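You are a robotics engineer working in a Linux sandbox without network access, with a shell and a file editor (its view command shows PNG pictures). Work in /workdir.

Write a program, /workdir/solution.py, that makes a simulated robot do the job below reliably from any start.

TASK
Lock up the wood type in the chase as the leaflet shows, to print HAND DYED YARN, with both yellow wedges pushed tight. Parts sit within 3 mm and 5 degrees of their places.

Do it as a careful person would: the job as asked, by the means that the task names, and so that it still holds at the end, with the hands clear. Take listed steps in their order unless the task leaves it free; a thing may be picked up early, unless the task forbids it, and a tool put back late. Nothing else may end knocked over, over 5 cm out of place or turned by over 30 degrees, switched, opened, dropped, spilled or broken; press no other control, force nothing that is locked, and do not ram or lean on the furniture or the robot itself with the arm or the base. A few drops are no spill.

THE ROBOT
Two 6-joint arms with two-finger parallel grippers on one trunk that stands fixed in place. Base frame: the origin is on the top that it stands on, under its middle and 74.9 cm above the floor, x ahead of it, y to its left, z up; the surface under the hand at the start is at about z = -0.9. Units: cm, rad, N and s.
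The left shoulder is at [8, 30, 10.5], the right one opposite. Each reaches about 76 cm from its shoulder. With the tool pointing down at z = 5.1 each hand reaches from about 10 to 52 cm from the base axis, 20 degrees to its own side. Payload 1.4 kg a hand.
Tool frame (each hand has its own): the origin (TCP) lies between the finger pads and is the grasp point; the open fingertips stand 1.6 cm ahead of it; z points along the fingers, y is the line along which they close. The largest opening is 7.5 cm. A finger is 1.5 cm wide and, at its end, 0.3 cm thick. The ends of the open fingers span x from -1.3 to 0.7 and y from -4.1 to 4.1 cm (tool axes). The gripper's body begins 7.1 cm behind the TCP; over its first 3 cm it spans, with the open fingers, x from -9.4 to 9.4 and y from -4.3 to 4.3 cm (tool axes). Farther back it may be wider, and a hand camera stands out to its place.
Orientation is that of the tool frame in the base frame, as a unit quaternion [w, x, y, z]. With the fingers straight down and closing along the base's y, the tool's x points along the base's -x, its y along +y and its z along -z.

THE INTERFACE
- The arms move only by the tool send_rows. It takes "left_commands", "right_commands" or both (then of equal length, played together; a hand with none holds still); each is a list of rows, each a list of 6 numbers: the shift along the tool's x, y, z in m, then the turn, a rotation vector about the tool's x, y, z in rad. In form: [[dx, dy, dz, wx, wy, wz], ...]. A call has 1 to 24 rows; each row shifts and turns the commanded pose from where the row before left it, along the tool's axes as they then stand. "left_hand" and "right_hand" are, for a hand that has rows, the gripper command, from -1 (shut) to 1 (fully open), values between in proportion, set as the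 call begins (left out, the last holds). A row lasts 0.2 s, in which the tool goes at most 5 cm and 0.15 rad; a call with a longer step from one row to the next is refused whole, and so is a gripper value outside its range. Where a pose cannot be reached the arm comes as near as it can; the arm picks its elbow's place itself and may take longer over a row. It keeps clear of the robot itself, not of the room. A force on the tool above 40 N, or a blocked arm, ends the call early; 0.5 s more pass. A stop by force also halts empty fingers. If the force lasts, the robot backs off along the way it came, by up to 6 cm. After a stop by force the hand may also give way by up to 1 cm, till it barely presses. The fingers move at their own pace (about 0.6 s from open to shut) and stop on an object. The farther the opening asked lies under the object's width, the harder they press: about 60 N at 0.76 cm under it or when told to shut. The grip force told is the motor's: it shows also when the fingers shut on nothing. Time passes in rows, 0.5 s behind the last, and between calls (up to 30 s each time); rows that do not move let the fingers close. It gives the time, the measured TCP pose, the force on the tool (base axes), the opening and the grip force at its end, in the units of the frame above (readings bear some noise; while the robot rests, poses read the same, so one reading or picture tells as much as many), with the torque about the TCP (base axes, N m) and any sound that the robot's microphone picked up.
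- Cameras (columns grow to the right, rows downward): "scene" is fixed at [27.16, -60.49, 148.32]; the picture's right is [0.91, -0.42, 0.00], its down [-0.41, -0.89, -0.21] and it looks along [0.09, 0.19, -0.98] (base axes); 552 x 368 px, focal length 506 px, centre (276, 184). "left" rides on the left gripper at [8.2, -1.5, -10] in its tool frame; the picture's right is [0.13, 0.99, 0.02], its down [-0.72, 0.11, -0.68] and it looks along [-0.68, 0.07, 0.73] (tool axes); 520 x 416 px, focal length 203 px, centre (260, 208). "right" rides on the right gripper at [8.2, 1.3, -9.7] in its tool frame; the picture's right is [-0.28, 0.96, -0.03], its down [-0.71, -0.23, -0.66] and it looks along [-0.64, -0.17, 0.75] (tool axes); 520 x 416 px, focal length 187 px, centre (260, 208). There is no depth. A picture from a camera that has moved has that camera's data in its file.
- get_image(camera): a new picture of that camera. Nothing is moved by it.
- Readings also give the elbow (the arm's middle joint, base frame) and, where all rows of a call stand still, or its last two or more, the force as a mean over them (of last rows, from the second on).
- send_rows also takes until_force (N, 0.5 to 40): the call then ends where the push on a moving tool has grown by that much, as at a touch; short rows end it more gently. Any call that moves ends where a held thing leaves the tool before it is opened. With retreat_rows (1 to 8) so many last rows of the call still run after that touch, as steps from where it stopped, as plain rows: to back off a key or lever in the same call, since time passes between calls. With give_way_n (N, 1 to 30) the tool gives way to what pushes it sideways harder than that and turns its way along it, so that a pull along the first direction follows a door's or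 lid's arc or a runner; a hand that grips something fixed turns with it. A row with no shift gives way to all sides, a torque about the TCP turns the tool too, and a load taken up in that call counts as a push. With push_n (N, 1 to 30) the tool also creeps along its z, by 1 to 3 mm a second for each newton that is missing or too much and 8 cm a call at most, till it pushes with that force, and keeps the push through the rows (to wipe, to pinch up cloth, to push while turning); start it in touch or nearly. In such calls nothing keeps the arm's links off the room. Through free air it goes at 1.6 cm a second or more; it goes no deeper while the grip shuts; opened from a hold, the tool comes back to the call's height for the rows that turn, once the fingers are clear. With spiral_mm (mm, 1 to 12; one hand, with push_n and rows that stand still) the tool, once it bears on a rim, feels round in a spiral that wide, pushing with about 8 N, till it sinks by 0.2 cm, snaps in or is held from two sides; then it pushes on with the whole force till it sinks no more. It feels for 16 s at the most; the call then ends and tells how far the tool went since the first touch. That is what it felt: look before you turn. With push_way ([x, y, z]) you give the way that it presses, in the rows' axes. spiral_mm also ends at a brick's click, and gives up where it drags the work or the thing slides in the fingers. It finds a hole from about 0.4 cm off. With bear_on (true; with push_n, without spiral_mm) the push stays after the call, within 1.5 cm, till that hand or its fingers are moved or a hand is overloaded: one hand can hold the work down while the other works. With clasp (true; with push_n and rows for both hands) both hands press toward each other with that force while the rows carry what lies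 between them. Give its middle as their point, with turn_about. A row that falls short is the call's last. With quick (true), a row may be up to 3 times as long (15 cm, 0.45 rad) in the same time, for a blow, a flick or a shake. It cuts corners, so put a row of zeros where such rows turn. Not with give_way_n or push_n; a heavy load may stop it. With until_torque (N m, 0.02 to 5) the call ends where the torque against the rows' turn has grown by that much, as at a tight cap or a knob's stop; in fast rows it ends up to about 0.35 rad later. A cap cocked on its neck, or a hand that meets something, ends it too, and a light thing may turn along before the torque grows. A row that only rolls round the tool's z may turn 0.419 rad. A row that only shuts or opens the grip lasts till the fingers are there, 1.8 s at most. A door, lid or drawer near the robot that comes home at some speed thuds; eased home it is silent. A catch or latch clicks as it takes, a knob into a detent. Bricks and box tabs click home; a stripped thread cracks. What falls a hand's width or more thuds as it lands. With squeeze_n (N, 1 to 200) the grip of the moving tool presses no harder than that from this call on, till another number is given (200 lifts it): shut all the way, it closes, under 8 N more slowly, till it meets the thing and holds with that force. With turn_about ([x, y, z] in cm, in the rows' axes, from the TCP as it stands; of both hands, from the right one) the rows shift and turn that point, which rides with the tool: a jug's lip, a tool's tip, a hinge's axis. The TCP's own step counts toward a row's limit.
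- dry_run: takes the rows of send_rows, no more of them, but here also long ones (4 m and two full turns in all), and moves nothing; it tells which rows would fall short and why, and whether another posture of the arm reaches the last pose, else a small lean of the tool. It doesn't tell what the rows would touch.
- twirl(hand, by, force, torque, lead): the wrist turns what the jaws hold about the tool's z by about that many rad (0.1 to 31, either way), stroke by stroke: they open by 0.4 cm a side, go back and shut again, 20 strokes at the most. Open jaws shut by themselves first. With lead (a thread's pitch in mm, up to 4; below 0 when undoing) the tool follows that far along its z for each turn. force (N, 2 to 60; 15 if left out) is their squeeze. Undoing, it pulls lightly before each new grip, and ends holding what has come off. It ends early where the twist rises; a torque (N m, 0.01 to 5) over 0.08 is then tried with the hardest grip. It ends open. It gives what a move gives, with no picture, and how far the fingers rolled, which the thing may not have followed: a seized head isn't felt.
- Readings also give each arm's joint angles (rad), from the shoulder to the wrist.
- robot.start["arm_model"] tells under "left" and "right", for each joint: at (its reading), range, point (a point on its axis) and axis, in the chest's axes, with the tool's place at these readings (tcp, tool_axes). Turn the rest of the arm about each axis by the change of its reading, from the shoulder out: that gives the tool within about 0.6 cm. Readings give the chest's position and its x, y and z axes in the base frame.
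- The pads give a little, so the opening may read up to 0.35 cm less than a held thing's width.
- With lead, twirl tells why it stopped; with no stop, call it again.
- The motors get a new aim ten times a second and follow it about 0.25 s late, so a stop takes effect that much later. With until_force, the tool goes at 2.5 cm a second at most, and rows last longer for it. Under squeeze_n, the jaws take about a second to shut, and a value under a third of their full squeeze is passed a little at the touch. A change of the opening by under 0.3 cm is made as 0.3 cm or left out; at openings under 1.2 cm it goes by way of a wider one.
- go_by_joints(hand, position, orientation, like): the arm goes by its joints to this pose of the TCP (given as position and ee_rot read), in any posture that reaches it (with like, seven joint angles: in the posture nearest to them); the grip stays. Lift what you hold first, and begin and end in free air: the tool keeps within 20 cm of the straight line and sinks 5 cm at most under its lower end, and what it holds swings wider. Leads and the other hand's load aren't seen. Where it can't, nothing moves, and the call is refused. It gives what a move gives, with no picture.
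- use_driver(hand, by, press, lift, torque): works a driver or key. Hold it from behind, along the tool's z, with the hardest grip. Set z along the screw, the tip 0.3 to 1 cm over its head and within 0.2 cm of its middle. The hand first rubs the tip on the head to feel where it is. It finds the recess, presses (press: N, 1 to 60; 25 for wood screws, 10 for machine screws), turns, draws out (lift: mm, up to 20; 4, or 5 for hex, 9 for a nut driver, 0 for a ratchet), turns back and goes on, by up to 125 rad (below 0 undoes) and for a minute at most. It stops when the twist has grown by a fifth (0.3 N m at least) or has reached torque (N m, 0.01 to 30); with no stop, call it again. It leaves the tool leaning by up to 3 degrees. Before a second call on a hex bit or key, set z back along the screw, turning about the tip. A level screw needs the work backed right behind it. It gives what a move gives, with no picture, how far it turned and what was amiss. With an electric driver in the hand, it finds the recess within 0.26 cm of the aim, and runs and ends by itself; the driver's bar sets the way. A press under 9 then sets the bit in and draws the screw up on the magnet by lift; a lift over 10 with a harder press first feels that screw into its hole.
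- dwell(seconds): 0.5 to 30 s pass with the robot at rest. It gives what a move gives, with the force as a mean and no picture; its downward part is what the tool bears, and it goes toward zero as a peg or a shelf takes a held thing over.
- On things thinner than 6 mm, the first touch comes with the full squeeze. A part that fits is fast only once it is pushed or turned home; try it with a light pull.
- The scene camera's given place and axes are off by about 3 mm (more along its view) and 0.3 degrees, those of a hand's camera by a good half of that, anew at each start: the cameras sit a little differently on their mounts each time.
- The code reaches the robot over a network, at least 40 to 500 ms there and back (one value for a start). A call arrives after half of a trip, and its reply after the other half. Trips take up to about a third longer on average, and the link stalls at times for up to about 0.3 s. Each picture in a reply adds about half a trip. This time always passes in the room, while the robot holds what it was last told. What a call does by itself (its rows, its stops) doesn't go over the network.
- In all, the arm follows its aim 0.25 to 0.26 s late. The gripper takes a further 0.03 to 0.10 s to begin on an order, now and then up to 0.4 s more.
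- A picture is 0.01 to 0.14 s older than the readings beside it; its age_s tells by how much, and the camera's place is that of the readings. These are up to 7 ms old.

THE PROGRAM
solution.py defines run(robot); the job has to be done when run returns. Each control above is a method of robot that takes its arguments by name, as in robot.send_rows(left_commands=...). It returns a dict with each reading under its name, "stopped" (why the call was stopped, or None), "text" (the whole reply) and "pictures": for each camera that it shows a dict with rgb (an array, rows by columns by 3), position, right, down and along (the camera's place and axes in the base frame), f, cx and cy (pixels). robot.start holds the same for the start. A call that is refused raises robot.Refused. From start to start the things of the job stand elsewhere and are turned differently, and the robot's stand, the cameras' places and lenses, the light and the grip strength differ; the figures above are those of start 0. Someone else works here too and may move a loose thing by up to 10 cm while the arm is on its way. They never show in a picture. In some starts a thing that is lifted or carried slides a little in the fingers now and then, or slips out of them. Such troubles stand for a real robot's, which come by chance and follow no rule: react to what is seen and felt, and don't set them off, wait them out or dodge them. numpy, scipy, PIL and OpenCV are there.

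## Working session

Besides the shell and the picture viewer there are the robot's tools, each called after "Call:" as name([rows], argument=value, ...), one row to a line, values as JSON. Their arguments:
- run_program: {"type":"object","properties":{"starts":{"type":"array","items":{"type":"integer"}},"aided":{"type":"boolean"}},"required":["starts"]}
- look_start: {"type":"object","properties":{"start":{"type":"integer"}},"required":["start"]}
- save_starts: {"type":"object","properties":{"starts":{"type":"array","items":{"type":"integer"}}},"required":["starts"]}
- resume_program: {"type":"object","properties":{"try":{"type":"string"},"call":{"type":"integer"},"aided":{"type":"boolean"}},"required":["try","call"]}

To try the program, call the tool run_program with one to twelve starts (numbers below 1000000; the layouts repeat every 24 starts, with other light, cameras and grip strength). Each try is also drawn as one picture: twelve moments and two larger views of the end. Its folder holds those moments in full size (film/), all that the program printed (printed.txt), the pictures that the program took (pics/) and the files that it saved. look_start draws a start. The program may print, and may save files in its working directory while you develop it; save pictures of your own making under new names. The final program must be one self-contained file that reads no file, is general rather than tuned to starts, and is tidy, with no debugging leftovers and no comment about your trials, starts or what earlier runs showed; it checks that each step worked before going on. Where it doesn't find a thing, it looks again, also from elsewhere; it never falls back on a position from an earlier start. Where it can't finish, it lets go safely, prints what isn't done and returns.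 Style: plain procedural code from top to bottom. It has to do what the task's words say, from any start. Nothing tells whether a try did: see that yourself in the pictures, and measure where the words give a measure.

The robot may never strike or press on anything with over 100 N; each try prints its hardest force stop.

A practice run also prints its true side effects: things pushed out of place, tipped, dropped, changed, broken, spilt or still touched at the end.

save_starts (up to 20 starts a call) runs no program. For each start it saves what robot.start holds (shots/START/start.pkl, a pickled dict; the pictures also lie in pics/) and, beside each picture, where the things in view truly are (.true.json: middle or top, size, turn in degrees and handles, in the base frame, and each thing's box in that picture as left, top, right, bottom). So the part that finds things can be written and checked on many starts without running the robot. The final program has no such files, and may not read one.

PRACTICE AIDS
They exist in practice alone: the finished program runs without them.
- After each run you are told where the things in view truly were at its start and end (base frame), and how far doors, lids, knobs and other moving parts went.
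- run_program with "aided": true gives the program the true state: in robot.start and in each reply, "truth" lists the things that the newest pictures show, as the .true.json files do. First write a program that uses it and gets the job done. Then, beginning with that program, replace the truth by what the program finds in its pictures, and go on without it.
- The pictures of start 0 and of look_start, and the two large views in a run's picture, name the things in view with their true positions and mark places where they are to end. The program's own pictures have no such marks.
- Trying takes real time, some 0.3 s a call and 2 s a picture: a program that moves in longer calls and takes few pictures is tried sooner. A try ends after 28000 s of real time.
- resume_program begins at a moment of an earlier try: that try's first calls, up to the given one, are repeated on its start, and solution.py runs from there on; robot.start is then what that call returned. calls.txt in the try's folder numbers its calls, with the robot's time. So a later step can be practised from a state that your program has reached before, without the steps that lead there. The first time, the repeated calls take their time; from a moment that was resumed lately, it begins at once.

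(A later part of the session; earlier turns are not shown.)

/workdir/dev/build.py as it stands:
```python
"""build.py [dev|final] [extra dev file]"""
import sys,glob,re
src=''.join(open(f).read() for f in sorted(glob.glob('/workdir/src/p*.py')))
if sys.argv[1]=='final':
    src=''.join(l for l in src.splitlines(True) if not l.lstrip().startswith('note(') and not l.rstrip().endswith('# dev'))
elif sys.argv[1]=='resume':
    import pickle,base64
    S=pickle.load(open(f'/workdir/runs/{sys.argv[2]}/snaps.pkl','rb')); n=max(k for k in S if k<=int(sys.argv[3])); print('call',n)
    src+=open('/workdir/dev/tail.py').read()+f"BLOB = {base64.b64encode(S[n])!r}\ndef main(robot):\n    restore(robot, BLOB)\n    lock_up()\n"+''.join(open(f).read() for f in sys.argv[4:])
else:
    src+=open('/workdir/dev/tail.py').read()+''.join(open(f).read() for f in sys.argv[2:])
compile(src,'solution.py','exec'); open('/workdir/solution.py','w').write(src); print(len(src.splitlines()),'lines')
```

```bash
cd /workdir && cat src/p9*.py
```

```text
# ---------------------------------------------------------------- pushing parts home

SNUG, TIGHT = 4, 16  # the forces on the wedges


def off_place(step, thing):
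    """How far a part is from a step's place, along the chase's axes: x, y and yaw."""
    off = spot_of(inverse(in_chase([*step.spot[:2], 0])) @ thing_frame(thing))
    return np.r_[off[:2], wrap(off[2] - step.spot[2], thing.shape.period)]


def plan_push(thing, way, distance, run_up):
    """The arm and the frame of its shut fingers as they touch a part, to push it one way over the table."""
    frame = thing_frame(thing)
    corners = footprint(thing.kind, spot_of(frame))
    side = (outward(corners) @ way).argmin()
    inward, ends = -outward(corners)[side], corners[[side, (side + 1) % 4]]
    half = length(ends[1] - ends[0]) / 2
    face = shift(*ends.mean(0), frame[2, 3]) @ spin(2, np.arctan2(inward[1], inward[0]))
    yaw, lean, tilt, aside, height = lattice(np.arange(8) * np.pi / 4, [-0.3, -0.15, 0, 0.15, 0.3, 0.45, 0.6],
                                             spread(0.5, 0.17), spread(2, 1) * max(0.25, 0.22 * half),
                                             [0.55, 0.95, 1.35] if "taper" in thing.kind else [0.55]).T
    tools = spin(1, -lean) @ spin(0, tilt) @ spin(2, yaw) @ DOWN @ shift(0, 0, -1.5)
    points = apply(tools, SHUT_BALLS[:, :3])
    lift = height * job.x[SIZE] - (points[..., 2] - SHUT_BALLS[:, 3]).min(1)
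    heights, fronts = points[..., 2] + lift[:, None], points[..., 0] + SHUT_BALLS[:, 3]
    lead, tip_lead = (np.where(heights < top, fronts, -9).max(1) for top in (thing.shape.top * job.x[SIZE], height[:, None] + 0.65))
    tools = face @ shift(-lead, aside, lift) @ tools
    awkward = (3 * np.maximum(lead - tip_lead, 0) + 5 * (height - 0.55) ** 2 + 2 * lean ** 2 + 3 * tilt ** 2 + 1.2 * abs(np.sin(2 * yaw))
               + 2 * (aside / max(half, 1)) ** 2 + tried_before(tools))
    plans = []
    for arm in job.arms:
        costs = awkward + strain(arm, None, shift(*(-run_up * way)) @ tools, 0) + 2 * (not arm.at_work)
        fair = np.argsort(costs)[:150]
        costs = costs[fair] + 0.5 * strain(arm, thing, shift(*(distance * way)) @ tools[fair], 0)
        plans.append((costs.min(), arm, tools[fair[costs.argmin()]]))
        note("push plan", arm.name, costs.min(), np.c_[yaw, lean, tilt, aside][fair[costs.argmin()]]) if np.isfinite(costs.min()) else 0
    cost, arm, tool = min(plans, key=lambda plan: plan[0])
    if not np.isfinite(cost):
        raise Trouble(f"the fingers find no room beside the {thing.kind}")
    return arm, tool


def get_behind(thing, way, distance):
    """Brings shut fingers down behind a part. Returns the arm and its tool's frame where it will touch."""
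    run_up = 0.3 if "taper" in thing.kind else 0.55
    arm, tool = plan_push(thing, way, distance, run_up)
    beside = inverse(thing_frame(thing)) @ tool
    travel(arm, reachable(arm, shift(*(-run_up * way), 2.8) @ tool), 0)
    look(arm)
    tool = thing_frame(thing) @ beside
    descend(arm, shift(*(-run_up * way), 2.2) @ tool, 0.15)
    glide(arm, shift(*(-run_up * way)) @ tool, within=0.25)
    return arm, tool


def back_off(arm, way):
    tool = shift(*(-0.4 * way)) @ tool_frame(arm)
    glide(arm, shift(0, 0, [0, HOVER]) @ tool, within=np.inf)


def push_home(step, axis):
    """Pushes a part to the left wall (axis 0) or to the head (axis 1), and a little the other way too."""
    homeward = (thing_frame(job.chase)[:2, :2] * [-1, 1]).T
    way, distance = homeward[axis], max((off_place(step, step.thing)[:2] * [1, -1])[axis], 0)
    arm, tool = get_behind(step.thing, way, distance)
    left = glide(arm, [tool, shift(*((distance + 0.7) * way + 0.35 * homeward[1 - axis])) @ tool], 0.35)
    note("pushed", axis, distance, left)
    back_off(arm, way)
    closed = off_place(step, step.thing) * [1 - axis, axis, 0.8]
    job.x[step.thing.slot[:3]] -= thing_frame(job.chase)[:3, :3] @ closed
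    loosen(step.thing, 0.2 + 0.2 * distance, 0.2 / length(step.thing.shape.outline).max())
    check_on(arm, step.thing)


def press(arm, line, way, force):
    """Presses the fingertips with a force (x, y, z), keeping them on the line that runs one way through a tool
    frame. Returns how far along it they are."""
    off = (apply(tool_frame(arm), TIP) - apply(line, TIP))[0]
    astray = off - (off @ way) * way
    q = reachable(arm, shift(*(off - astray)) @ line)
    lead = leverage(arm, q, force - 0.25 * length(force) * np.tanh(astray / 0.5))
    aim = q + arm.bias + lead + FRICTION_LAG * np.tanh(lead * STIFFNESS / length(force) / 10) / 2
    send(arm, [*np.linspace(arm.aim, aim, 4)[1:], aim])
    return (apply(tool_frame(arm), TIP) - apply(line, TIP))[0] @ way


def relax(arm):
    send(arm, np.linspace(arm.aim, arm.q, 5)[1:])


def drive_wedge(step):
    """Pushes a wedge along its wall until it goes no farther under the step's force, bearing down on it so that
    it does not climb."""
    place, wedge = in_chase(step.spot), step.thing
    way = place[:3, 0]
    arm, tool = get_behind(wedge, way[:2], max((place - thing_frame(wedge))[:3, 3] @ way, 0))
    home = shift(*((place - thing_frame(wedge)) @ [-2.15, 0, 0, 1])[:2]) @ tool
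    glide(arm, [tool, shift(*(0.4 * way)) @ home], 0.4)
    for force in [*np.arange(3, step.force, 2.5), step.force]:
        along = press(arm, home, way, force * (way - [0, 0, 0.4]))
        note("press", force, along, apply(inverse(place) @ tool_frame(arm), TIP)[0], place[:3, :3].T @ LOG[-1]["r"][arm.name + "_wrist_force"])
        if along > 0.9:
            break
    relax(arm)
    glide(arm, shift(*((along - 0.9) * way)) @ home, 0.4)
    rise(arm, HOVER)
    job.x[wedge.slot[:3]] = spot_of(shift(*(min(along, 0) * way)) @ place)
    reset_doubt(wedge, [0.3, 0.3, 0.04, 0.12, 0.01, 0.04])
    may_have_slid(way * (0.1 + max(along, 0)) * step.force / TIGHT)
    check_on(arm, wedge, 1 + (step.force == TIGHT))


def may_have_slid(move):
    """Allows for the whole forme having been pushed along or turned."""
    for share, turn in ((1, 0), (0, length(move) / 20)):
        change = np.zeros(len(job.x))
        for thing in forme():
            x, y = job.x[thing.slot[:2]] - job.x[job.chase.slot[:2]]
            change[thing.slot[:3]] = share * move + turn * np.array([-y, x, 1])
        job.cov += np.outer(change, change)


def end_lifts(wedge):
    """How far a wedge's two ends stand above the chase's floor."""
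    return apply(inverse(in_chase([0, 0, 0])) @ thing_frame(wedge), lattice([-2.15, 2.15], [0], [0]))[:, 2]


def tamp(wedge):
    """Presses down a wedge that has climbed."""
    top = apply(shape_frame(wedge), lattice([-1, 1], [0], [wedge.shape.top]))[end_lifts(wedge).argmax()]
    yaw, tilt = lattice(spread(3, 0.25), spread(0.6, 0.1)).T
    tools = shift(*top) @ spin(2, yaw) @ DOWN @ spin(1, tilt) @ shift(0, 0, -1.6)
    costs = np.array([strain(arm, wedge, tools, 0) + 3 * abs(tilt) + (not arm.at_work) for arm in job.arms])
    if np.isinf(costs.min()):
        raise Trouble("the wedge's top cannot be reached")
    arm, tool, down = job.arms[costs.min(1).argmin()], tools[costs.min(0).argmin()], np.array([0, 0, -1.0])
    travel(arm, reachable(arm, shift(0, 0, 2.5) @ tool), 0)
    descend(arm, shift(0, 0, 0.5) @ tool, 0.15)
    for force in (3, 8, 14, 20):
        press(arm, tool, down, force * down)
    relax(arm)
    rise(arm, HOVER)
    lay(wedge, job.x[wedge.slot[:3]])


# ---------------------------------------------------------------- the job

def check_on(arm, thing, count=1):
    """Looks at a part so many times, and from elsewhere if need be. One that does not show is forgotten."""
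    before, views = job.looks, [look(arm)]
    while len(views) < (count if thing.seen > before else 4) and views[-1]:
        views.append(look_closely(job.x[thing.slot[:3]], views))
    if thing.seen <= before:
        job.lost.append((thing.kind, job.x[thing.slot[:2]]))
        forget(thing)
        raise Trouble(f"the {thing.kind} is gone")


def find_chase_again():
    """Looks for a chase that may have been moved, with what lies in it."""
    spot, before = job.x[job.chase.slot[:3]], job.looks
    views = list(islice(sweep(spot[:2], 20), 4))
    if job.chase.seen <= before:
        move = at_spot(find_chase([soften(view) for view in views + [scene_view()]], spot, 12)) @ inverse(at_spot(spot))
        note("chase moved", spot_of(move @ at_spot(spot)) - spot)
        for thing in forme():
            job.x[thing.slot[:3]] = spot_of(move @ thing_frame(thing))
            loosen(thing, 0.5, 0.05)
        go_over(views)
    job.chase.misses = 0


def search_for(kind, middle, radius, count):
    """Looks for one more part of a kind, in so many views round a middle."""
    family, lack = next(kinds for kinds in FAMILIES if kind in kinds), lacking(kind)
    views = list(islice(sweep(middle, radius), count))
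    for find in take_stock(views, [family], job.chase)[:3] if views else []:
        if lacking(kind) >= lack:
            for _ in range(2):
                views += filter(None, [look_closely(find.spot, views)])
            take_stock(views[-3:], [family], job.chase)
    go_over(views[-5:])


def leaflet_steps():
    """The parts in the leaflet's order, with their spots in the chase, whose head is at +y."""
    steps = []
    (left, foot), (right, head) = -INSIDE / 2, INSIDE / 2
    y = head
    for line in LINES:
        if line != LINES[0]:
            steps.append(("strip", [left + 6.705, y - STRIP_WIDTH / 2, 0]))
            y -= STRIP_WIDTH
        x = left
        for letter in line:
            steps.append((letter, [x + LETTER_WIDTH[letter] / 2, y - LETTER_LENGTH / 2, 0]))
            x += LETTER_WIDTH[letter]
        y -= LETTER_LENGTH
    steps += [("dark taper", [x + 1.553, head - 7.475, -np.pi / 2]), ("red taper", [left + 6.68, y - 1.475, 0]),
              ("wedge", [right - 0.86, head - 7.475, np.pi / 2 - HALF_TAPER]),
              ("wedge", [left + 6.68, foot + 0.86, np.pi + HALF_TAPER])]
    return [Record(kind=kind, spot=np.array(spot), thing=None, done=False, force=SNUG, fetches=0, drags=0, landings=0,
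                   stuck=0, pushes=[0, 0]) for kind, spot in steps]


def loose_parts(step):
    return [thing for thing in job.things if thing.kind == step.kind
            and not any(thing is other.thing for other in job.steps if other is not step)]


def fetch(step):
    """Takes up the handiest part for a step, or first draws it to where it can be taken."""
    for _ in range(2):
        if not loose_parts(step):
            search_for(step.kind, job.middle, 55, 24)
    if not loose_parts(step):
        raise GiveUp(f"no {step.kind} is to be seen")
    if any(near_place(step, thing) for thing in loose_parts(step)):
        return
    parts = sorted(loose_parts(step), key=lambda thing: -thing.trust)
    parts = parts[:max(len(parts) + min(lacking(step.kind), 0), 1) + step.stuck // 4]
    set_fixtures(max(0.5 - 0.25 * step.stuck, -0.25))
    cost, arm, hold, easiest, thing = min(((*plan_pick(step, thing), thing) for thing in parts), key=lambda plan: plan[0])
    if np.isinf(cost) or easiest > 3.5 + step.drags and remoteness(thing_frame(thing)[None, :3, 3]) > 2:
        drag_cost, *plan = min(((*plan_drag(thing), thing) for thing in parts if not job.x[thing.slot[3]]),
                               key=lambda plan: plan[0], default=[np.inf])
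        if drag_cost < min(6 + 1.5 * step.stuck, 20):
            note("drag", step.kind, job.x[thing.slot[:3]], easiest, drag_cost, plan[2])
            step.drags += 1
            drag(*plan)
            return
    if np.isinf(cost):
        step.stuck += 1
        raise Trouble(f"the {step.kind} cannot be reached")
    note("fetch", step.kind, job.x[thing.slot[:3]], arm.name, cost, "at", hold[:3, 3], "z", hold[:3, 2], "y", hold[:3, 1])
    step.thing, step.fetches, step.landings, step.pushes = thing, step.fetches + 1, 0, [0, 0]
    take_up(arm, thing, hold)


def near_place(step, thing):
    """Whether a part lies in the chase so that pushing will bring it to a step's place."""
    off = off_place(step, thing)
    return job.x[thing.slot[3]] and abs(off[2]) < 0.4 and length(off[:2]) < (7.5 if step.kind == "wedge" else 2.6)


def advance(step):
    """Does the next thing that a step needs. True when it needs nothing more."""
    if step.thing and step.thing.holder:
        arm = step.thing.holder
        deliver(step, step.thing)
        check_on(arm, step.thing)
        return False
    step.thing = next((thing for thing in loose_parts(step) if near_place(step, thing)), None)
    if step.thing is None:
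        note("off", step.kind, "loose")
        fetch(step)
        return False
    off = off_place(step, step.thing)
    note("off", step.kind, off * [1, 1, 57.3], end_lifts(step.thing) if step.kind == "wedge" else "")
    if step.kind == "wedge":
        short = -off[:2] @ spin(2, step.spot[2])[:2, 0]
        if step.pushes[1] < 2 and end_lifts(step.thing).max() > 0.25:
            step.pushes = [0, step.pushes[1] + 1]
            tamp(step.thing)
        elif step.pushes[0] < (3 if short > (0.25 if step.force == TIGHT else 3) else 1):
            drive_wedge(step)
            step.pushes[0] += 1
        else:
            return True
        return False
    gaps = off[:2] * [1, -1] + abs(off[2]) - np.interp(step.pushes, [0, 1, 3, 4], [0.15, 0.22, 0.35, 0.9])
    if gaps.max() > 0:
        step.pushes[gaps.argmax()] += 1
        push_home(step, gaps.argmax())
    return gaps.max() <= 0


def regroup(trouble):
    """After a trouble, gets the hands clear and checks on whatever is in doubt."""
    note("TROUBLE", trouble)
    for arm in job.arms:
        if arm.held and arm.gap < 0.4:
            thing = arm.held
            let_go(thing)
            loosen(thing, 1.5, 0.3)
            thing.misses = 9
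        recover(arm)
        if tool_frame(arm)[2, 3] < job.x[LEVEL] + HOVER + 1:
            rise(arm, job.x[LEVEL] + HOVER + 2.5 - tool_frame(arm)[2, 3])
    if job.chase.misses > 2:
        find_chase_again()
    for thing in job.things:
        if thing.empty_grips > 1:
            job.phantoms.append(footprint(thing.kind, job.x[thing.slot[:3]]))
            forget(thing)
        elif thing.misses > 2 and thing is not job.chase and not any(arm.held for arm in job.arms):
            check_on(max(job.arms, key=lambda arm: arm.at_work), thing)
    while job.lost:
        search_for(*job.lost.pop(), 15, 5)


def carry_out(step):
    trouble = None
    for _ in range(30):
        try:
            if trouble:
                regroup(trouble)
            trouble = None
            step.done = advance(step)
            if step.done:
                return
        except Trouble as new_trouble:
            trouble = new_trouble
    raise GiveUp(trouble or f"the {step.kind} will not go into its place")


def steps_to_do():
    """The steps that are not done, or whose part has since left its place."""
    return [step for step in job.steps
            if not (step.done and any(thing is step.thing for thing in job.things) and near_place(step, step.thing))]


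def lock_up():
    """Puts the parts in, with the wedges snug, and then pushes the wedges tight."""
    for _ in range(2 * len(job.steps)):
        if steps_to_do():
            carry_out(steps_to_do()[0])
        elif job.steps[-1].force < TIGHT:
            for step in job.steps[-2:]:
                step.force, step.done, step.pushes = TIGHT, False, [0, 0]
    for step in job.steps:
        note("end", step.kind, off_place(step, step.thing) * [1, 1, 57.3], end_lifts(step.thing) if step.kind == "wedge" else "")


def put_aside(arm):
    """Sets down on the table what a hand still holds."""
    for _ in range(4):
        try:
            regroup("the job is given up")
            if arm.held:
                frames, costs = free_frames(arm.held)
                frame = frames[(costs + strain(arm, arm.held, frames @ hold_of(arm.held), arm.gap + 1.5)).argmin()]
                set_down(arm.held, lambda hold: shift(0, 0, [0.5, -0.15]) @ frame, False)
            return
        except Trouble:
            continue


def run(robot):
    begin(robot)
    try:
        survey()
        lock_up()
    except GiveUp as reason:
        print("Giving up:", reason)
    for arm in job.arms:
        if arm.held:
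            put_aside(arm)
    park_both()
    if steps_to_do():
        print("Not in place:", ", ".join(step.kind for step in steps_to_do()))
```

```bash
cd /workdir && python dev/build.py dev && python -m pyflakes solution.py 2>/dev/null | head; cat dev/h.py; cat dev/tr.py; df -h /workdir | tail -1; du -sh runs
```

```text
2224 lines
import os; os.environ['OMP_NUM_THREADS']='1'; os.environ['OPENBLAS_NUM_THREADS']='1'
import glob,pickle,time,sys,json
sys.path.insert(0,'/workdir/dev')
from u import grid,truth
for _f in sorted(glob.glob('/workdir/src/p*.py')): exec(compile(open(_f).read(),_f,'exec'))
np.set_printoptions(precision=2,suppress=True,linewidth=170)
def kind_of(t): return t['name'][7].upper() if 'letter' in t['name'] else dict(i='chase',f='strip',d='dark taper',r='red taper',w='wedge')[t['name'][0]]
YAW0={'dark taper':180}
def true_things(layout,L=()):
    T={}
    for t in [t for l in L for t in l['r'].get('truth',[])]+[t for s in range(layout%24,60,24) for c in('scene','left','right') for t in json.load(open(f'/workdir/shots/{s}/pics/000_{c}.true.json'))['things']]:
        if not any(k[0]==t['name'] and np.hypot(k[1]-t['centre'][0],k[2]-t['centre'][1])<.5 for k in T): T[(t['name'],*t['centre'][:2])]=t
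    T=list(T.values()); c=[t for t in T if 'chase' in t['name']][0]; s=sum(c['size'][:2])/42.38
    z=np.mean([[t['foot_top_z'][0],t['foot_top_z'][1]-SHAPES[kind_of(t)].top*s,t['centre'][2]-SHAPES[kind_of(t)].top*s/2] for t in T])
    return [(kind_of(t),np.r_[t['centre'][:2],np.radians(t['yaw']+YAW0.get(kind_of(t),0))]) for t in T],s,z
def fake(start):
    job.x=np.zeros(0); job.cov=np.zeros((0,0)); job.things=[]; new_states([-.4,1],[.6,.05])
    job.arms=[new_arm('left',1,start),new_arm('right',-1,start)]; job.scene_bracket=new_errors([.3,.3,.005,.5,.005,.005]); job.fixtures=np.zeros((0,6,4)); job.looks=0
RUNS=[('008_start24',24),('008_start5',5),('008_start17',17),('005_start13',13),('004_start3',3)]
def rgbof(flat): return np.clip((np.exp(flat.image[...,:3])-.12)*255*flat.image[...,3:],0,255).astype(np.uint8)
def overlay(view,k=1.5,rot=True):
    im=cv2.resize(view.rgb,None,fx=k,fy=k,interpolation=cv2.INTER_CUBIC)
    im[cv2.resize(cv2.morphologyEx(view.image[...,3],cv2.MORPH_GRADIENT,np.ones((2,2))),im.shape[1::-1])>.4]=(0,0,255)
    for t in job.things:
        fr=shape_frame(t); p,sh=edges_in_view(view,t.shape,fr,t)
        for u in pixels(view,inverse(camera_frame(view))@fr,p[sh]):
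            if abs(u).max()<3000: cv2.circle(im,tuple(np.round(((u+.5)*k-.5)*16).astype(int)),10,(0,255,0) if t.seen==job.looks else (0,200,255),-1,cv2.LINE_AA,4)
    return np.ascontiguousarray(im[::-1,::-1]) if rot else im
def note(*a): print(*[f"{v:.2f}" if isinstance(v, float) else v for v in a])
def load(run):
    f=open(glob.glob(f'/workdir/runs/{run}')[0]+'/log.pkl','rb'); st=pickle.load(f); L=[]
    if isinstance(st,tuple): return st
    while f.peek(1): L.append(pickle.load(f))
    return st,L
def pic(l):
    k,p=next(iter(l['r']['pictures'].items())); return {**p,'rgb':cv2.imdecode(p['rgb'],1)}
class Stub:
    """kinematics only"""
    class Refused(Exception): pass
    def __init__(s,start): s.start=start; s.r={k:v for k,v in start.items()}; s.r.update(stopped=None,text=''); s.rows=0; s.calls=0
    def setq(s,arm,q): s.r[arm.name+'_joint angles']=[-arm.side*q[0],q[1],0,q[2],q[3],np.pi/2+arm.side*q[4],arm.side*q[5]]
    def get_image(s,camera): return dict(pictures={camera:s.start['pictures'][camera]},text='')
    def send_rows(s,**kw):
        s.calls+=1
        for arm in job.arms:
            if arm.name+'_commands' in kw:
                T=links(arm,arm.aim)[3]; rows=np.array(kw[arm.name+'_commands']); s.rows+=len(rows)
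                assert len(rows)<=24 and length(rows[:,:3]).max()<.05 and length(rows[:,3:]).max()<.15 and np.isfinite(rows).all()
                for r in rows:
                    S=shift(*r[:3]*100); S[:3,:3]=Rotation.from_rotvec(r[3:]).as_matrix(); T=T@S
                s.setq(arm,solve_joints(arm,T))
                if arm.name+'_hand' in kw: s.r[arm.name+'_finger_gap']=s.gap(arm,3.75*(kw[arm.name+'_hand']+1))
        return dict(s.r)
    def gap(s,arm,g): return g
def truths(L,upto=None):
    """latest true spot of everything, from an aided log"""
    T=[]
    for l in L[:upto]:
        for t in l.get('r',{}).get('truth',[]):
            k=kind_of(t); sp=np.r_[t['centre'][:2],np.radians(t['yaw']+YAW0.get(k,0))]
            if not any(k==a and length((sp-b)[:2])<.3 for a,b in T): T.append((k,sp))
    return T
def logged_views(L):
    for l in L:
        if 'r' not in l: continue
        if l['name']!='get_image':
            if 'right_joint angles' in l['r']: take_readings(l['r'])
        elif l['kw']['camera']!='scene': yield new_view(pic(l),job.arms[l['kw']['camera']=='right'])
def nearest(T,kind,spot):
    k,sp=min(T,key=lambda t:length((t[1]-spot)[:2])); d=spot-sp; d[2]=np.degrees(wrap(d[2],SHAPES[k].period)); return k,d
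def colour_map(views,mid,R=52,res=4,marks=True):
    P=lattice(spread(R,1/res)[::-1],spread(R,1/res),[0])[:,[1,0,2]]+[*mid,job.x[LEVEL]+2]; n=int(np.sqrt(len(P))); S=np.zeros((len(P),3)); W=np.zeros(len(P))+1e-6; G=np.zeros(len(P))
    for v in views:
        uv=pixels(v,inverse(v.frame),P); r=v.frame[:3,3]-P; g=v.f*r[:,2]/(r**2).sum(1)*(sample(v.image,uv)[:,3]>.99); w=g**4; S+=sample(v.rgb,uv)*w[:,None]; W+=w; G=np.maximum(G,g)
    im=(S/W[:,None]*np.where(G>4,1,.6)[:,None]).reshape(n,n,3).astype(np.uint8).copy()
    for t in job.things if marks else []:
        p=(apply(shape_frame(t),np.c_[t.shape.outline,np.zeros(4)])[:,:2]-mid)*[res,-res]+n//2; cv2.polylines(im,[(p*16).astype(np.int32)],True,(0,255,0),1,cv2.LINE_AA,4); cv2.putText(im,t.kind[:2],tuple(p.max(0).astype(int)),0,.35,(0,255,255))
    return im
def at_call(st,L,i):
    """job as it was just before log entry i was made (estimates only)"""
    job.robot=Record(start=st); job.x=np.zeros(0); job.cov=np.zeros((0,0)); new_states([0,1],[1,1]); job.arms=[new_arm('left',1,st),new_arm('right',-1,st)]; job.looks=0; job.chance=np.random.default_rng(0)
    r=[m['r'] for m in [dict(r=st)]+L[:i] if 'right_joint angles' in m.get('r',{})][-1]
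    for a in job.arms: a.q=a.aim=a.parked=joint_readings(a,r); a.gap=r[a.name+'_finger_gap']
    job.x=L[i]['x'].copy(); job.cov=np.zeros((len(job.x),)*2); job.fixtures=np.array([prism(f,-1,2.1) for f in FEET[-1:]+FEET])
    job.things=[Record(kind=k,shape=SHAPES[k],slot=s,holder=None,score=0,misses=0,seen=0) for k,s,f,h in L[i]['things'] if not h]
def framed_views(st,L,a,b):
    V=[]
    for i in range(a,min(b,len(L)-1)):
        if L[i]['name']=='get_image' and L[i]['kw']['camera']!='scene' and 'x' in L[i+1]:
            at_call(st,L,i+1); v=new_view(pic(L[i]),job.arms[L[i]['kw']['camera']=='right']); v.call=i+1
            job.cov[v.arm.wobble,v.arm.wobble]=WOBBLE**2; take_in(v); V.append(v)
    return V
def snapshot(run,call,postures=False):
    import zlib
    S=pickle.load(open(f'/workdir/runs/{run}/snaps.pkl','rb')); n=max(k for k in S if k<=call)
    vars(job).update(pickle.loads(zlib.decompress(S[n]))); job.chance=np.random.default_rng(0)
    if postures: job.postures=random_postures()
    return n
# tr.py N RUN... : the first N troubles of each run, with the step
import sys,re,glob
for d in sorted(x for a in sys.argv[2:] for x in glob.glob('runs/'+a)):
    out=[]; k=''
    try: lines=open(d+'/notes.txt').read().splitlines()
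    except OSError: print(d,'no notes'); continue
    for l in lines:
        w=l.split()
        if len(w)<3: continue
        if w[1]=='off': k=w[2][:4]
        if w[1] in('TROUBLE','REFUSED') or w[1:3]==['look','failed']: out.append(f"{w[0]} {k}:"+re.sub(r'stopped in row \d+ \(\w+ hand\): |; the commanded.*|\bthe |something is |there is ','',' '.join(w[2:]))[:32])
        if w[1]=='dragged': out.append(f'{w[0]} {k}:DRAG')
    print(d[5:],len(out),'|'.join(out[:int(sys.argv[1])]))
/dev/vda        252G  9.8G   72G  12% /
4.2G	runs
```

Call:
run_program(starts=[5,14,16,17,18,19,20,21,22,23], aided=true)

```text
start 5: the program ran to its end; ended at 2282 s after 1056 calls; force stops 0; side effects: none; picture: runs/021_start5/film.png
truly, at the start (base frame, cm): iron chase middle [41.0, -18.7, 0.1], turned -47.0 degrees; letter d block middle [46.5, -2.7, 0.4], turned -48.0 degrees; letter n block middle [37.1, 10.6, 0.4], turned -148.0 degrees; letter a block middle [63.0, -35.8, 0.4], turned -165.0 degrees; letter h block middle [65.1, -54.7, 0.4], turned 98.0 degrees; furniture strip middle [51.0, -42.0, 0.1], turned -121.0 degrees; letter d block middle [9.0, -9.0, 0.4], turned -161.0 degrees; letter e block middle [-2.6, -10.8, 0.4], turned 145.0 degrees; letter y block middle [37.5, 2.3, 0.4], turned 128.0 degrees; letter d block middle [64.6, -28.7, 0.4], turned 109.0 degrees; furniture strip middle [43.4, -40.2, 0.1], turned -104.0 degrees; letter n block middle [25.5, -37.4, 0.4], turned -165.0 degrees; letter r block middle [15.5, -20.9, 0.4], turned 33.0 degrees; letter a block middle [22.2, -12.3, 0.4], turned 24.0 degrees; letter y block middle [31.7, -5.7, 0.4], turned -26.0 degrees; dark taper stick middle [28.2, -27.8, 0.1], turned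 -41.0 degrees
truly, at the end (base frame, cm): iron chase middle [41.0, -18.7, 0.1], turned -47.0 degrees; letter d block middle [41.6, -8.9, 0.9], turned -47.0 degrees; letter n block middle [33.7, -16.1, 0.9], turned -47.0 degrees; letter a block middle [37.9, -20.7, 0.9], turned -47.0 degrees; letter h block middle [48.3, -16.2, 0.9], turned 133.0 degrees; furniture strip middle [39.1, -18.0, 0.6], turned -47.0 degrees; letter d block middle [37.7, -12.6, 0.9], turned -47.0 degrees; letter e block middle [39.8, -14.8, 0.9], turned -47.0 degrees; letter y block middle [42.0, -17.3, 0.9], turned -47.0 degrees; letter d block middle [44.4, -19.8, 0.9], turned -47.0 degrees; furniture strip middle [43.0, -14.4, 0.6], turned 133.0 degrees; letter n block middle [43.8, -11.3, 0.9], turned 133.0 degrees; letter r block middle [35.7, -18.3, 0.9], turned -47.0 degrees; letter a block middle [46.1, -13.8, 0.9], turned -47.0 degrees; letter y block middle [40.3, -23.3, 0.9], turned -47.0 degrees; dark taper stick middle [46.6, -22.1, 0.7], turned 43.0 degrees
calls 1056 real 2321 cpu 225 mem 560

start 14: the program ran to its end; ended at 2621 s after 1186 calls; force stops 0; side effects: none; picture: runs/021_start14/film.png
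truly, at the start (base frame, cm): iron chase middle [44.5, 9.4, 0.7], turned 13.0 degrees; letter d block middle [49.7, 26.6, 1.0], turned -161.0 degrees; letter n block middle [29.6, 2.4, 1.0], turned -13.0 degrees; letter a block middle [75.3, 25.2, 1.0], turned 53.0 degrees; letter h block middle [27.3, 9.4, 1.0], turned 140.0 degrees; furniture strip middle [58.1, 7.7, 0.8], turned 99.0 degrees; letter d block middle [38.6, -12.6, 1.0], turned -166.0 degrees; letter e block middle [38.6, 24.1, 1.0], turned 88.0 degrees; letter y block middle [18.7, 16.4, 1.0], turned 115.0 degrees; letter d block middle [20.4, -12.7, 1.0], turned -54.0 degrees; furniture strip middle [74.0, 14.3, 0.8], turned -5.0 degrees; letter n block middle [51.7, -6.6, 1.0], turned 22.0 degrees; letter r block middle [6.4, 9.7, 1.0], turned -15.0 degrees; letter a block middle [13.7, 1.3, 1.0], turned -73.0 degrees; letter y block middle [45.3, -12.6, 1.0], turned -104.0 degrees; dark taper stick middle [61.4, 24.7, 0.8], turned -129.0 degrees
truly, at the end (base frame, cm): iron chase middle [44.5, 9.4, 0.7], turned 13.0 degrees; letter d block middle [37.4, 9.6, 1.6], turned 13.0 degrees; letter n block middle [39.4, 15.6, 1.6], turned 13.0 degrees; letter a block middle [44.7, 5.7, 1.6], turned 13.0 degrees; letter h block middle [46.1, 17.1, 1.6], turned -167.0 degrees; furniture strip middle [41.7, 13.4, 1.3], turned -167.0 degrees; letter d block middle [47.2, 11.8, 1.6], turned 13.0 degrees; letter e block middle [40.5, 10.3, 1.6], turned 13.0 degrees; letter y block middle [43.8, 11.1, 1.6], turned 13.0 degrees; letter d block middle [36.2, 14.9, 1.6], turned 13.0 degrees; furniture strip middle [42.9, 8.1, 1.3], turned 13.0 degrees; letter n block middle [38.5, 4.3, 1.6], turned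 13.0 degrees; letter r block middle [41.5, 5.0, 1.6], turned 13.0 degrees; letter a block middle [42.7, 16.4, 1.6], turned 13.0 degrees; letter y block middle [48.2, 6.5, 1.6], turned 13.0 degrees; dark taper stick middle [50.4, 12.6, 1.3], turned 103.0 degrees
calls 1186 real 2550 cpu 240 mem 516

start 16: the program ran to its end; ended at 2546 s after 929 calls; force stops 0; side effects: none; picture: runs/021_start16/film.png
truly, at the start (base frame, cm): iron chase middle [31.0, -0.9, 0.3], turned -104.0 degrees; letter d block middle [24.1, -17.6, 0.6], turned 124.0 degrees; letter n block middle [48.9, 16.3, 0.6], turned 151.0 degrees; letter a block middle [52.6, 21.2, 0.6], turned 46.0 degrees; letter h block middle [48.6, 5.1, 0.6], turned 131.0 degrees; furniture strip middle [21.1, -34.9, 0.4], turned -169.0 degrees; letter d block middle [18.6, 19.0, 0.6], turned 72.0 degrees; letter e block middle [37.9, -27.6, 0.6], turned 149.0 degrees; letter y block middle [40.5, -19.4, 0.6], turned 91.0 degrees; letter d block middle [16.7, 28.6, 0.6], turned -89.0 degrees; furniture strip middle [51.4, -39.3, 0.4], turned 34.0 degrees; letter n block middle [32.2, -19.5, 0.6], turned 94.0 degrees; letter r block middle [33.0, 16.3, 0.6], turned 95.0 degrees; letter a block middle [25.8, 20.9, 0.6], turned -116.0 degrees; letter y block middle [33.3, 36.2, 0.6], turned -175.0 degrees; dark taper stick middle [14.9, 6.7, 0.4], turned 70.0 degrees
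truly, at the end (base frame, cm): iron chase middle [31.0, -0.9, 0.3], turned -104.0 degrees; letter d block middle [40.0, 4.3, 1.2], turned -104.0 degrees; letter n block middle [29.0, 7.0, 1.2], turned -104.0 degrees; letter a block middle [27.4, 0.6, 1.2], turned -104.0 degrees; letter h block middle [37.5, -6.0, 1.2], turned 76.0 degrees; furniture strip middle [30.5, 1.2, 0.9], turned -104.0 degrees; letter d block middle [34.5, 5.6, 1.2], turned -104.0 degrees; letter e block middle [33.7, 2.4, 1.2], turned -104.0 degrees; letter y block middle [32.9, -1.0, 1.2], turned -104.0 degrees; letter d block middle [32.0, -4.6, 1.2], turned -104.0 degrees; furniture strip middle [36.0, -0.2, 0.9], turned 76.0 degrees; letter n block middle [39.2, 0.9, 1.2], turned 76.0 degrees; letter r block middle [28.2, 3.9, 1.2], turned -104.0 degrees; letter a block middle [38.3, -2.5, 1.2], turned -104.0 degrees; letter y block middle [26.5, -3.1, 1.2], turned -104.0 degrees; dark taper stick middle [31.2, -7.9, 0.9], turned -14.0 degrees
calls 929 real 2476 cpu 351 mem 639

start 17: the program ran to its end; ended at 2049 s after 775 calls; force stops 0; side effects: none; picture: runs/021_start17/film.png
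truly, at the start (base frame, cm): iron chase middle [48.1, -26.0, 0.0], turned -49.0 degrees; letter d block middle [56.8, -37.2, 0.3], turned -75.0 degrees; letter n block middle [68.1, -61.5, 0.3], turned -95.0 degrees; letter a block middle [34.2, -39.2, 0.3], turned -18.0 degrees; letter h block middle [66.9, -28.5, 0.3], turned -47.0 degrees; furniture strip middle [72.6, -38.9, 0.1], turned 115.0 degrees; letter d block middle [20.4, -29.3, 0.3], turned 36.0 degrees; letter e block middle [12.4, -16.1, 0.3], turned -112.0 degrees; letter y block middle [45.8, 11.9, 0.3], turned -15.0 degrees; letter d block middle [19.0, -11.0, 0.3], turned 145.0 degrees; furniture strip middle [42.7, -49.3, 0.1], turned -46.0 degrees; letter n block middle [27.6, -15.9, 0.3], turned 125.0 degrees; letter r block middle [33.4, -12.5, 0.3], turned 161.0 degrees; letter a block middle [25.4, -7.9, 0.3], turned 131.0 degrees; letter y block middle [44.2, -5.5, 0.3], turned -163.0 degrees; dark taper stick middle [46.2, -68.5, 0.1], turned 54.0 degrees
truly, at the end (base frame, cm): iron chase middle [48.1, -26.0, 0.0], turned -49.0 degrees; letter d block middle [45.1, -19.9, 0.8], turned -49.0 degrees; letter n block middle [41.1, -23.3, 0.8], turned -49.0 degrees; letter a block middle [45.1, -27.9, 0.8], turned -49.0 degrees; letter h block middle [55.4, -23.8, 0.8], turned -49.0 degrees; furniture strip middle [46.3, -25.3, 0.6], turned 131.0 degrees; letter d block middle [51.5, -27.2, 0.8], turned -49.0 degrees; letter e block middle [47.1, -22.2, 0.8], turned -49.0 degrees; letter y block middle [47.4, -30.5, 0.8], turned -49.0 degrees; letter d block middle [49.0, -16.5, 0.8], turned -49.0 degrees; furniture strip middle [50.2, -21.8, 0.6], turned -49.0 degrees; letter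 n block middle [51.1, -18.8, 0.8], turned -49.0 degrees; letter r block middle [43.0, -25.5, 0.8], turned -49.0 degrees; letter a block middle [53.3, -21.3, 0.8], turned -49.0 degrees; letter y block middle [49.2, -24.6, 0.8], turned -49.0 degrees; dark taper stick middle [53.5, -29.5, 0.6], turned 41.0 degrees
calls 775 real 2041 cpu 175 mem 501

start 18: the program ran to its end; ended at 2095 s after 862 calls; force stops 0; side effects: none; picture: runs/021_start18/film.png
truly, at the start (base frame, cm): iron chase middle [29.2, -28.4, 0.2], turned -88.0 degrees; letter d block middle [43.3, -20.3, 0.4], turned 106.0 degrees; letter n block middle [20.0, 7.2, 0.4], turned -41.0 degrees; letter a block middle [7.0, -7.8, 0.4], turned -171.0 degrees; letter h block middle [33.9, -68.9, 0.4], turned 138.0 degrees; furniture strip middle [60.7, -58.5, 0.2], turned 85.0 degrees; letter d block middle [14.5, -29.5, 0.4], turned -144.0 degrees; letter e block middle [44.2, -51.6, 0.4], turned 91.0 degrees; letter y block middle [47.3, -63.0, 0.4], turned 29.0 degrees; letter d block middle [46.3, -0.1, 0.4], turned -90.0 degrees; furniture strip middle [26.4, -50.4, 0.2], turned 23.0 degrees; letter n block middle [13.8, -12.3, 0.4], turned 76.0 degrees; letter r block middle [19.3, -7.9, 0.4], turned -60.0 degrees; letter a block middle [41.7, -14.4, 0.4], turned -98.0 degrees; letter y block middle [26.7, -10.7, 0.4], turned 46.0 degrees; dark taper stick middle [4.5, -55.6, 0.2], turned 178.0 degrees
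truly, at the end (base frame, cm): iron chase middle [29.2, -28.4, 0.2], turned -88.0 degrees; letter d block middle [35.9, -21.5, 1.0], turned -88.0 degrees; letter n block middle [25.4, -21.9, 1.0], turned -88.0 degrees; letter a block middle [25.7, -28.0, 1.0], turned -88.0 degrees; letter h block middle [36.3, -31.3, 1.0], turned -88.0 degrees; furniture strip middle [28.2, -26.7, 0.7], turned 92.0 degrees; letter d block middle [31.1, -31.5, 1.0], turned -88.0 degrees; letter e block middle [30.8, -24.8, 1.0], turned -88.0 degrees; letter y block middle [25.8, -31.5, 1.0], turned -88.0 degrees; letter d block middle [30.7, -21.7, 1.0], turned -88.0 degrees; furniture strip middle [33.5, -26.5, 0.7], turned -88.0 degrees; letter n block middle [36.0, -24.7, 1.0], turned -88.0 degrees; letter r block middle [25.5, -24.8, 1.0], turned -88.0 degrees; letter a block middle [36.2, -27.9, 1.0], turned -88.0 degrees; letter y block middle [30.9, -28.0, 1.0], turned -88.0 degrees; dark taper stick middle [31.2, -34.6, 0.7], turned 2.0 degrees
calls 862 real 2103 cpu 208 mem 508

start 19: the program ran to its end; ended at 1962 s after 738 calls; force stops 0; side effects: none; picture: runs/021_start19/film.png
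truly, at the start (base frame, cm): iron chase middle [30.4, -8.8, 0.3], turned -83.0 degrees; letter d block middle [46.0, 1.1, 0.6], turned -17.0 degrees; letter n block middle [13.4, 12.1, 0.6], turned 58.0 degrees; letter a block middle [10.9, 4.3, 0.6], turned -137.0 degrees; letter h block middle [39.9, -28.3, 0.6], turned 170.0 degrees; furniture strip middle [29.9, -37.1, 0.4], turned -177.0 degrees; letter d block middle [47.2, -28.0, 0.6], turned 47.0 degrees; letter e block middle [14.9, 28.0, 0.6], turned -122.0 degrees; letter y block middle [22.5, 21.2, 0.6], turned -32.0 degrees; letter d block middle [21.8, 11.0, 0.6], turned 19.0 degrees; furniture strip middle [16.5, -32.7, 0.4], turned -83.0 degrees; letter n block middle [33.6, 28.9, 0.6], turned 134.0 degrees; letter r block middle [39.9, -43.1, 0.6], turned 112.0 degrees; letter a block middle [30.2, 8.9, 0.6], turned -16.0 degrees; letter y block middle [44.3, 9.4, 0.6], turned -108.0 degrees; dark taper stick middle [13.0, -16.6, 0.4], turned -69.0 degrees
truly, at the end (base frame, cm): iron chase middle [30.4, -8.8, 0.3], turned -83.0 degrees; letter d block middle [31.4, -1.5, 1.2], turned -83.0 degrees; letter n block middle [37.4, -4.2, 1.2], turned 97.0 degrees; letter a block middle [26.5, -8.6, 1.2], turned -83.0 degrees; letter h block middle [38.2, -11.3, 1.2], turned 97.0 degrees; furniture strip middle [34.8, -6.4, 0.9], turned -83.0 degrees; letter d block middle [32.6, -11.9, 1.2], turned -83.0 degrees; letter e block middle [31.8, -4.8, 1.2], turned -83.0 degrees; letter y block middle [27.0, -12.4, 1.2], turned -83.0 degrees; letter d block middle [37.0, -0.8, 1.2], turned -83.0 degrees; furniture strip middle [29.2, -7.0, 0.9], turned 97.0 degrees; letter n block middle [25.8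, -2.1, 1.2], turned 97.0 degrees; letter r block middle [26.1, -5.2, 1.2], turned -83.0 degrees; letter a block middle [37.8, -7.7, 1.2], turned -83.0 degrees; letter y block middle [32.2, -8.2, 1.2], turned -83.0 degrees; dark taper stick middle [33.0, -15.2, 0.9], turned 7.0 degrees
calls 738 real 2025 cpu 190 mem 512

start 20: the program ran to its end; ended at 2214 s after 843 calls; force stops 0; side effects: none; picture: runs/021_start20/film.png
truly, at the start (base frame, cm): iron chase middle [40.6, -26.3, 0.5], turned -50.0 degrees; letter d block middle [41.9, -4.0, 0.8], turned -101.0 degrees; letter n block middle [51.7, -14.2, 0.8], turned 74.0 degrees; letter a block middle [27.8, -38.5, 0.8], turned 54.0 degrees; letter h block middle [58.3, -21.6, 0.8], turned -56.0 degrees; furniture strip middle [79.2, -39.2, 0.5], turned -41.0 degrees; letter d block middle [35.0, -10.1, 0.8], turned -21.0 degrees; letter e block middle [21.7, -2.2, 0.8], turned -144.0 degrees; letter y block middle [62.2, -28.6, 0.8], turned 89.0 degrees; letter d block middle [26.2, -45.1, 0.8], turned 160.0 degrees; furniture strip middle [50.5, -42.9, 0.5], turned 36.0 degrees; letter n block middle [72.5, -48.2, 0.8], turned -132.0 degrees; letter r block middle [13.4, -8.2, 0.8], turned 112.0 degrees; letter a block middle [39.0, 11.0, 0.8], turned -123.0 degrees; letter y block middle [44.0, -60.6, 0.8], turned -5.0 degrees; dark taper stick middle [54.1, -48.2, 0.5], turned -158.0 degrees
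truly, at the end (base frame, cm): iron chase middle [40.6, -26.3, 0.5], turned -50.0 degrees; letter d block middle [44.3, -27.8, 1.4], turned -50.0 degrees; letter n block middle [44.1, -18.6, 1.4], turned -50.0 degrees; letter a block middle [46.4, -21.4, 1.4], turned -50.0 degrees; letter h block middle [48.7, -24.1, 1.4], turned -50.0 degrees; furniture strip middle [38.7, -25.5, 1.1], turned -50.0 degrees; letter d block middle [41.9, -15.9, 1.4], turned -50.0 degrees; letter e block middle [39.6, -22.2, 1.4], turned -50.0 degrees; letter y block middle [39.7, -31.3, 1.4], turned -50.0 degrees; letter d block middle [37.5, -19.6, 1.4], turned -50.0 degrees; furniture strip middle [43.1, -21.8, 1.1], turned -50.0 degrees; letter n block middle [33.0, -23.2, 1.4], turned -50.0 degrees; letter r block middle [35.1, -25.7, 1.4], turned -50.0 degrees; letter a block middle [37.3, -28.3, 1.4], turned -50.0 degrees; letter y block middle [41.9, -24.9, 1.4], turned -50.0 degrees; dark taper stick middle [46.5, -30.4, 1.1], turned 40.0 degrees
calls 843 real 2227 cpu 227 mem 515

start 21: the program ran to its end; ended at 1730 s after 742 calls; force stops 0; side effects: none; picture: runs/021_start21/film.png
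truly, at the start (base frame, cm): iron chase middle [22.7, -16.5, 0.0], turned 14.0 degrees; letter d block middle [46.7, -4.2, 0.3], turned 90.0 degrees; letter n block middle [16.7, 23.1, 0.3], turned 33.0 degrees; letter a block middle [11.0, -0.2, 0.3], turned -144.0 degrees; letter h block middle [18.9, 7.2, 0.3], turned 102.0 degrees; furniture strip middle [44.9, -18.2, 0.0], turned 46.0 degrees; letter d block middle [44.9, 5.6, 0.3], turned 118.0 degrees; letter e block middle [23.8, 1.3, 0.3], turned 169.0 degrees; letter y block middle [60.7, -44.6, 0.3], turned -77.0 degrees; letter d block middle [46.4, -30.1, 0.3], turned -87.0 degrees; furniture strip middle [32.4, -52.1, 0.0], turned -107.0 degrees; letter n block middle [27.5, 21.9, 0.3], turned 177.0 degrees; letter r block middle [12.8, 10.3, 0.3], turned 168.0 degrees; letter a block middle [55.7, -30.3, 0.3], turned 37.0 degrees; letter y block middle [34.2, -31.7, 0.3], turned 134.0 degrees; dark taper stick middle [43.7, -45.2, 0.0], turned 109.0 degrees
truly, at the end (base frame, cm): iron chase middle [22.7, -16.4, 0.0], turned 14.0 degrees; letter d block middle [25.6, -13.8, 0.9], turned 14.0 degrees; letter n block middle [16.4, -22.0, 0.9], turned 14.0 degrees; letter a block middle [20.7, -9.0, 0.9], turned 14.0 degrees; letter h block middle [24.3, -8.1, 0.9], turned -166.0 degrees; furniture strip middle [21.1, -17.9, 0.6], turned 14.0 degrees; letter d block middle [13.7, -10.7, 0.9], turned 14.0 degrees; letter e block middle [18.4, -15.5, 0.9], turned 14.0 degrees; letter y block middle [26.8, -19.5, 0.9], turned 14.0 degrees; letter d block middle [15.1, -16.3, 0.9], turned 14.0 degrees; furniture strip middle [19.7, -12.2, 0.6], turned 14.0 degrees; letter n block middle [17.2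, -9.8, 0.9], turned -166.0 degrees; letter r block middle [19.6, -21.2, 0.9], turned 14.0 degrees; letter a block middle [23.0, -20.4, 0.9], turned 14.0 degrees; letter y block middle [21.9, -14.7, 0.9], turned 14.0 degrees; dark taper stick middle [29.0, -12.9, 0.6], turned 104.0 degrees
calls 742 real 1840 cpu 177 mem 511

start 22: the program ran to its end; ended at 2546 s after 1105 calls; force stops 0; side effects: none; picture: runs/021_start22/film.png
truly, at the start (base frame, cm): iron chase middle [22.4, -17.4, 0.3], turned -85.0 degrees; letter d block middle [-2.6, 9.1, 0.6], turned -126.0 degrees; letter n block middle [20.4, 7.7, 0.6], turned -130.0 degrees; letter a block middle [36.3, 16.5, 0.6], turned -146.0 degrees; letter h block middle [31.9, 28.5, 0.6], turned -96.0 degrees; furniture strip middle [23.0, -32.9, 0.3], turned 13.0 degrees; letter d block middle [5.6, 16.0, 0.6], turned 84.0 degrees; letter e block middle [36.8, -32.1, 0.6], turned 16.0 degrees; letter y block middle [36.4, -3.7, 0.6], turned 92.0 degrees; letter d block middle [32.7, 2.4, 0.6], turned 121.0 degrees; furniture strip middle [16.6, -47.8, 0.3], turned 103.0 degrees; letter n block middle [40.7, -14.9, 0.6], turned -101.0 degrees; letter r block middle [41.0, -41.2, 0.6], turned 5.0 degrees; letter a block middle [19.7, 23.5, 0.6], turned 52.0 degrees; letter y block middle [12.8, 16.0, 0.6], turned 177.0 degrees; dark taper stick middle [49.1, -31.8, 0.3], turned 18.0 degrees
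truly, at the end (base frame, cm): iron chase middle [22.4, -17.4, 0.3], turned -85.0 degrees; letter d block middle [23.6, -10.7, 1.1], turned -85.0 degrees; letter n block middle [18.3, -11.1, 1.1], turned 95.0 degrees; letter a block middle [18.8, -17.1, 1.1], turned -85.0 degrees; letter h block middle [29.6, -20.0, 1.1], turned -85.0 degrees; furniture strip middle [26.6, -15.3, 0.8], turned -85.0 degrees; letter d block middle [24.4, -20.4, 1.1], turned -85.0 degrees; letter e block middle [23.8, -13.8, 1.1], turned -85.0 degrees; letter y block middle [24.1, -17.0, 1.1], turned -85.0 degrees; letter d block middle [28.8, -10.3, 1.1], turned -85.0 degrees; furniture strip middle [21.3, -15.8, 0.8], turned 95.0 degrees; letter n block middle [29.0, -13.4, 1.1], turned 95.0 degrees; letter r block middle [18.6, -14.0, 1.1], turned -85.0 degrees; letter a block middle [29.3, -16.7, 1.1], turned -85.0 degrees; letter y block middle [19.1, -20.6, 1.1], turned -85.0 degrees; dark taper stick middle [24.7, -23.5, 0.8], turned 5.0 degrees
Giving up: the fingers find no room beside the wedge
Not in place: wedge
calls 1105 real 2429 cpu 253 mem 536

start 23: the program ran to its end; ended at 1847 s after 797 calls; force stops 0; side effects: none; picture: runs/021_start23/film.png
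truly, at the start (base frame, cm): iron chase middle [28.5, 1.2, 0.0], turned -80.0 degrees; letter d block middle [10.8, 3.8, 0.3], turned 98.0 degrees; letter n block middle [42.2, -19.5, 0.3], turned -120.0 degrees; letter h block middle [8.9, -2.2, 0.3], turned 23.0 degrees; furniture strip middle [21.4, -19.9, 0.0], turned 19.0 degrees; letter d block middle [44.2, -6.9, 0.3], turned 165.0 degrees; letter e block middle [51.5, 21.3, 0.3], turned -10.0 degrees; letter y block middle [25.0, 35.0, 0.3], turned -91.0 degrees; letter d block middle [18.4, 16.9, 0.3], turned 86.0 degrees; furniture strip middle [40.0, -29.2, 0.0], turned -110.0 degrees; letter n block middle [28.2, 27.9, 0.3], turned 13.0 degrees; letter r block middle [48.4, -32.3, 0.3], turned 114.0 degrees; letter a block middle [42.3, 15.2, 0.3], turned 156.0 degrees; letter y block middle [1.2, 14.0, 0.3], turned 108.0 degrees; dark taper stick middle [26.3, -33.9, 0.0], turned -3.0 degrees; red taper stick middle [24.3, -27.8, 0.0], turned 1.0 degrees
truly, at the end (base frame, cm): iron chase middle [28.7, 1.3, 0.0], turned -79.0 degrees; letter d block middle [30.9, -1.4, 0.8], turned -79.0 degrees; letter n block middle [34.7, 5.8, 0.8], turned -79.0 degrees; letter a block middle [25.2, 1.2, 0.8], turned -79.0 degrees; letter h block middle [35.9, -0.5, 0.8], turned 101.0 degrees; furniture strip middle [27.5, 2.7, 0.5], turned 101.0 degrees; letter d block middle [34.1, 8.8, 0.8], turned -79.0 degrees; letter e block middle [29.7, 5.0, 0.8], turned -79.0 degrees; letter y block middle [30.3, 1.9, 0.8], turned -79.0 degrees; letter d block middle [29.1, 7.9, 0.8], turned -79.0 degrees; furniture strip middle [32.5, 3.7, 0.5], turned -79.0 degrees; letter n block middle [24.1, 7.0, 0.8], turned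 -79.0 degrees; letter r block middle [24.6, 4.1, 0.8], turned -79.0 degrees; letter a block middle [35.3, 2.7, 0.8], turned -79.0 degrees; letter y block middle [25.8, -2.2, 0.8], turned -79.0 degrees; dark taper stick middle [31.5, -4.4, 0.5], turned 11.0 degrees
calls 797 real 1907 cpu 203 mem 514
```

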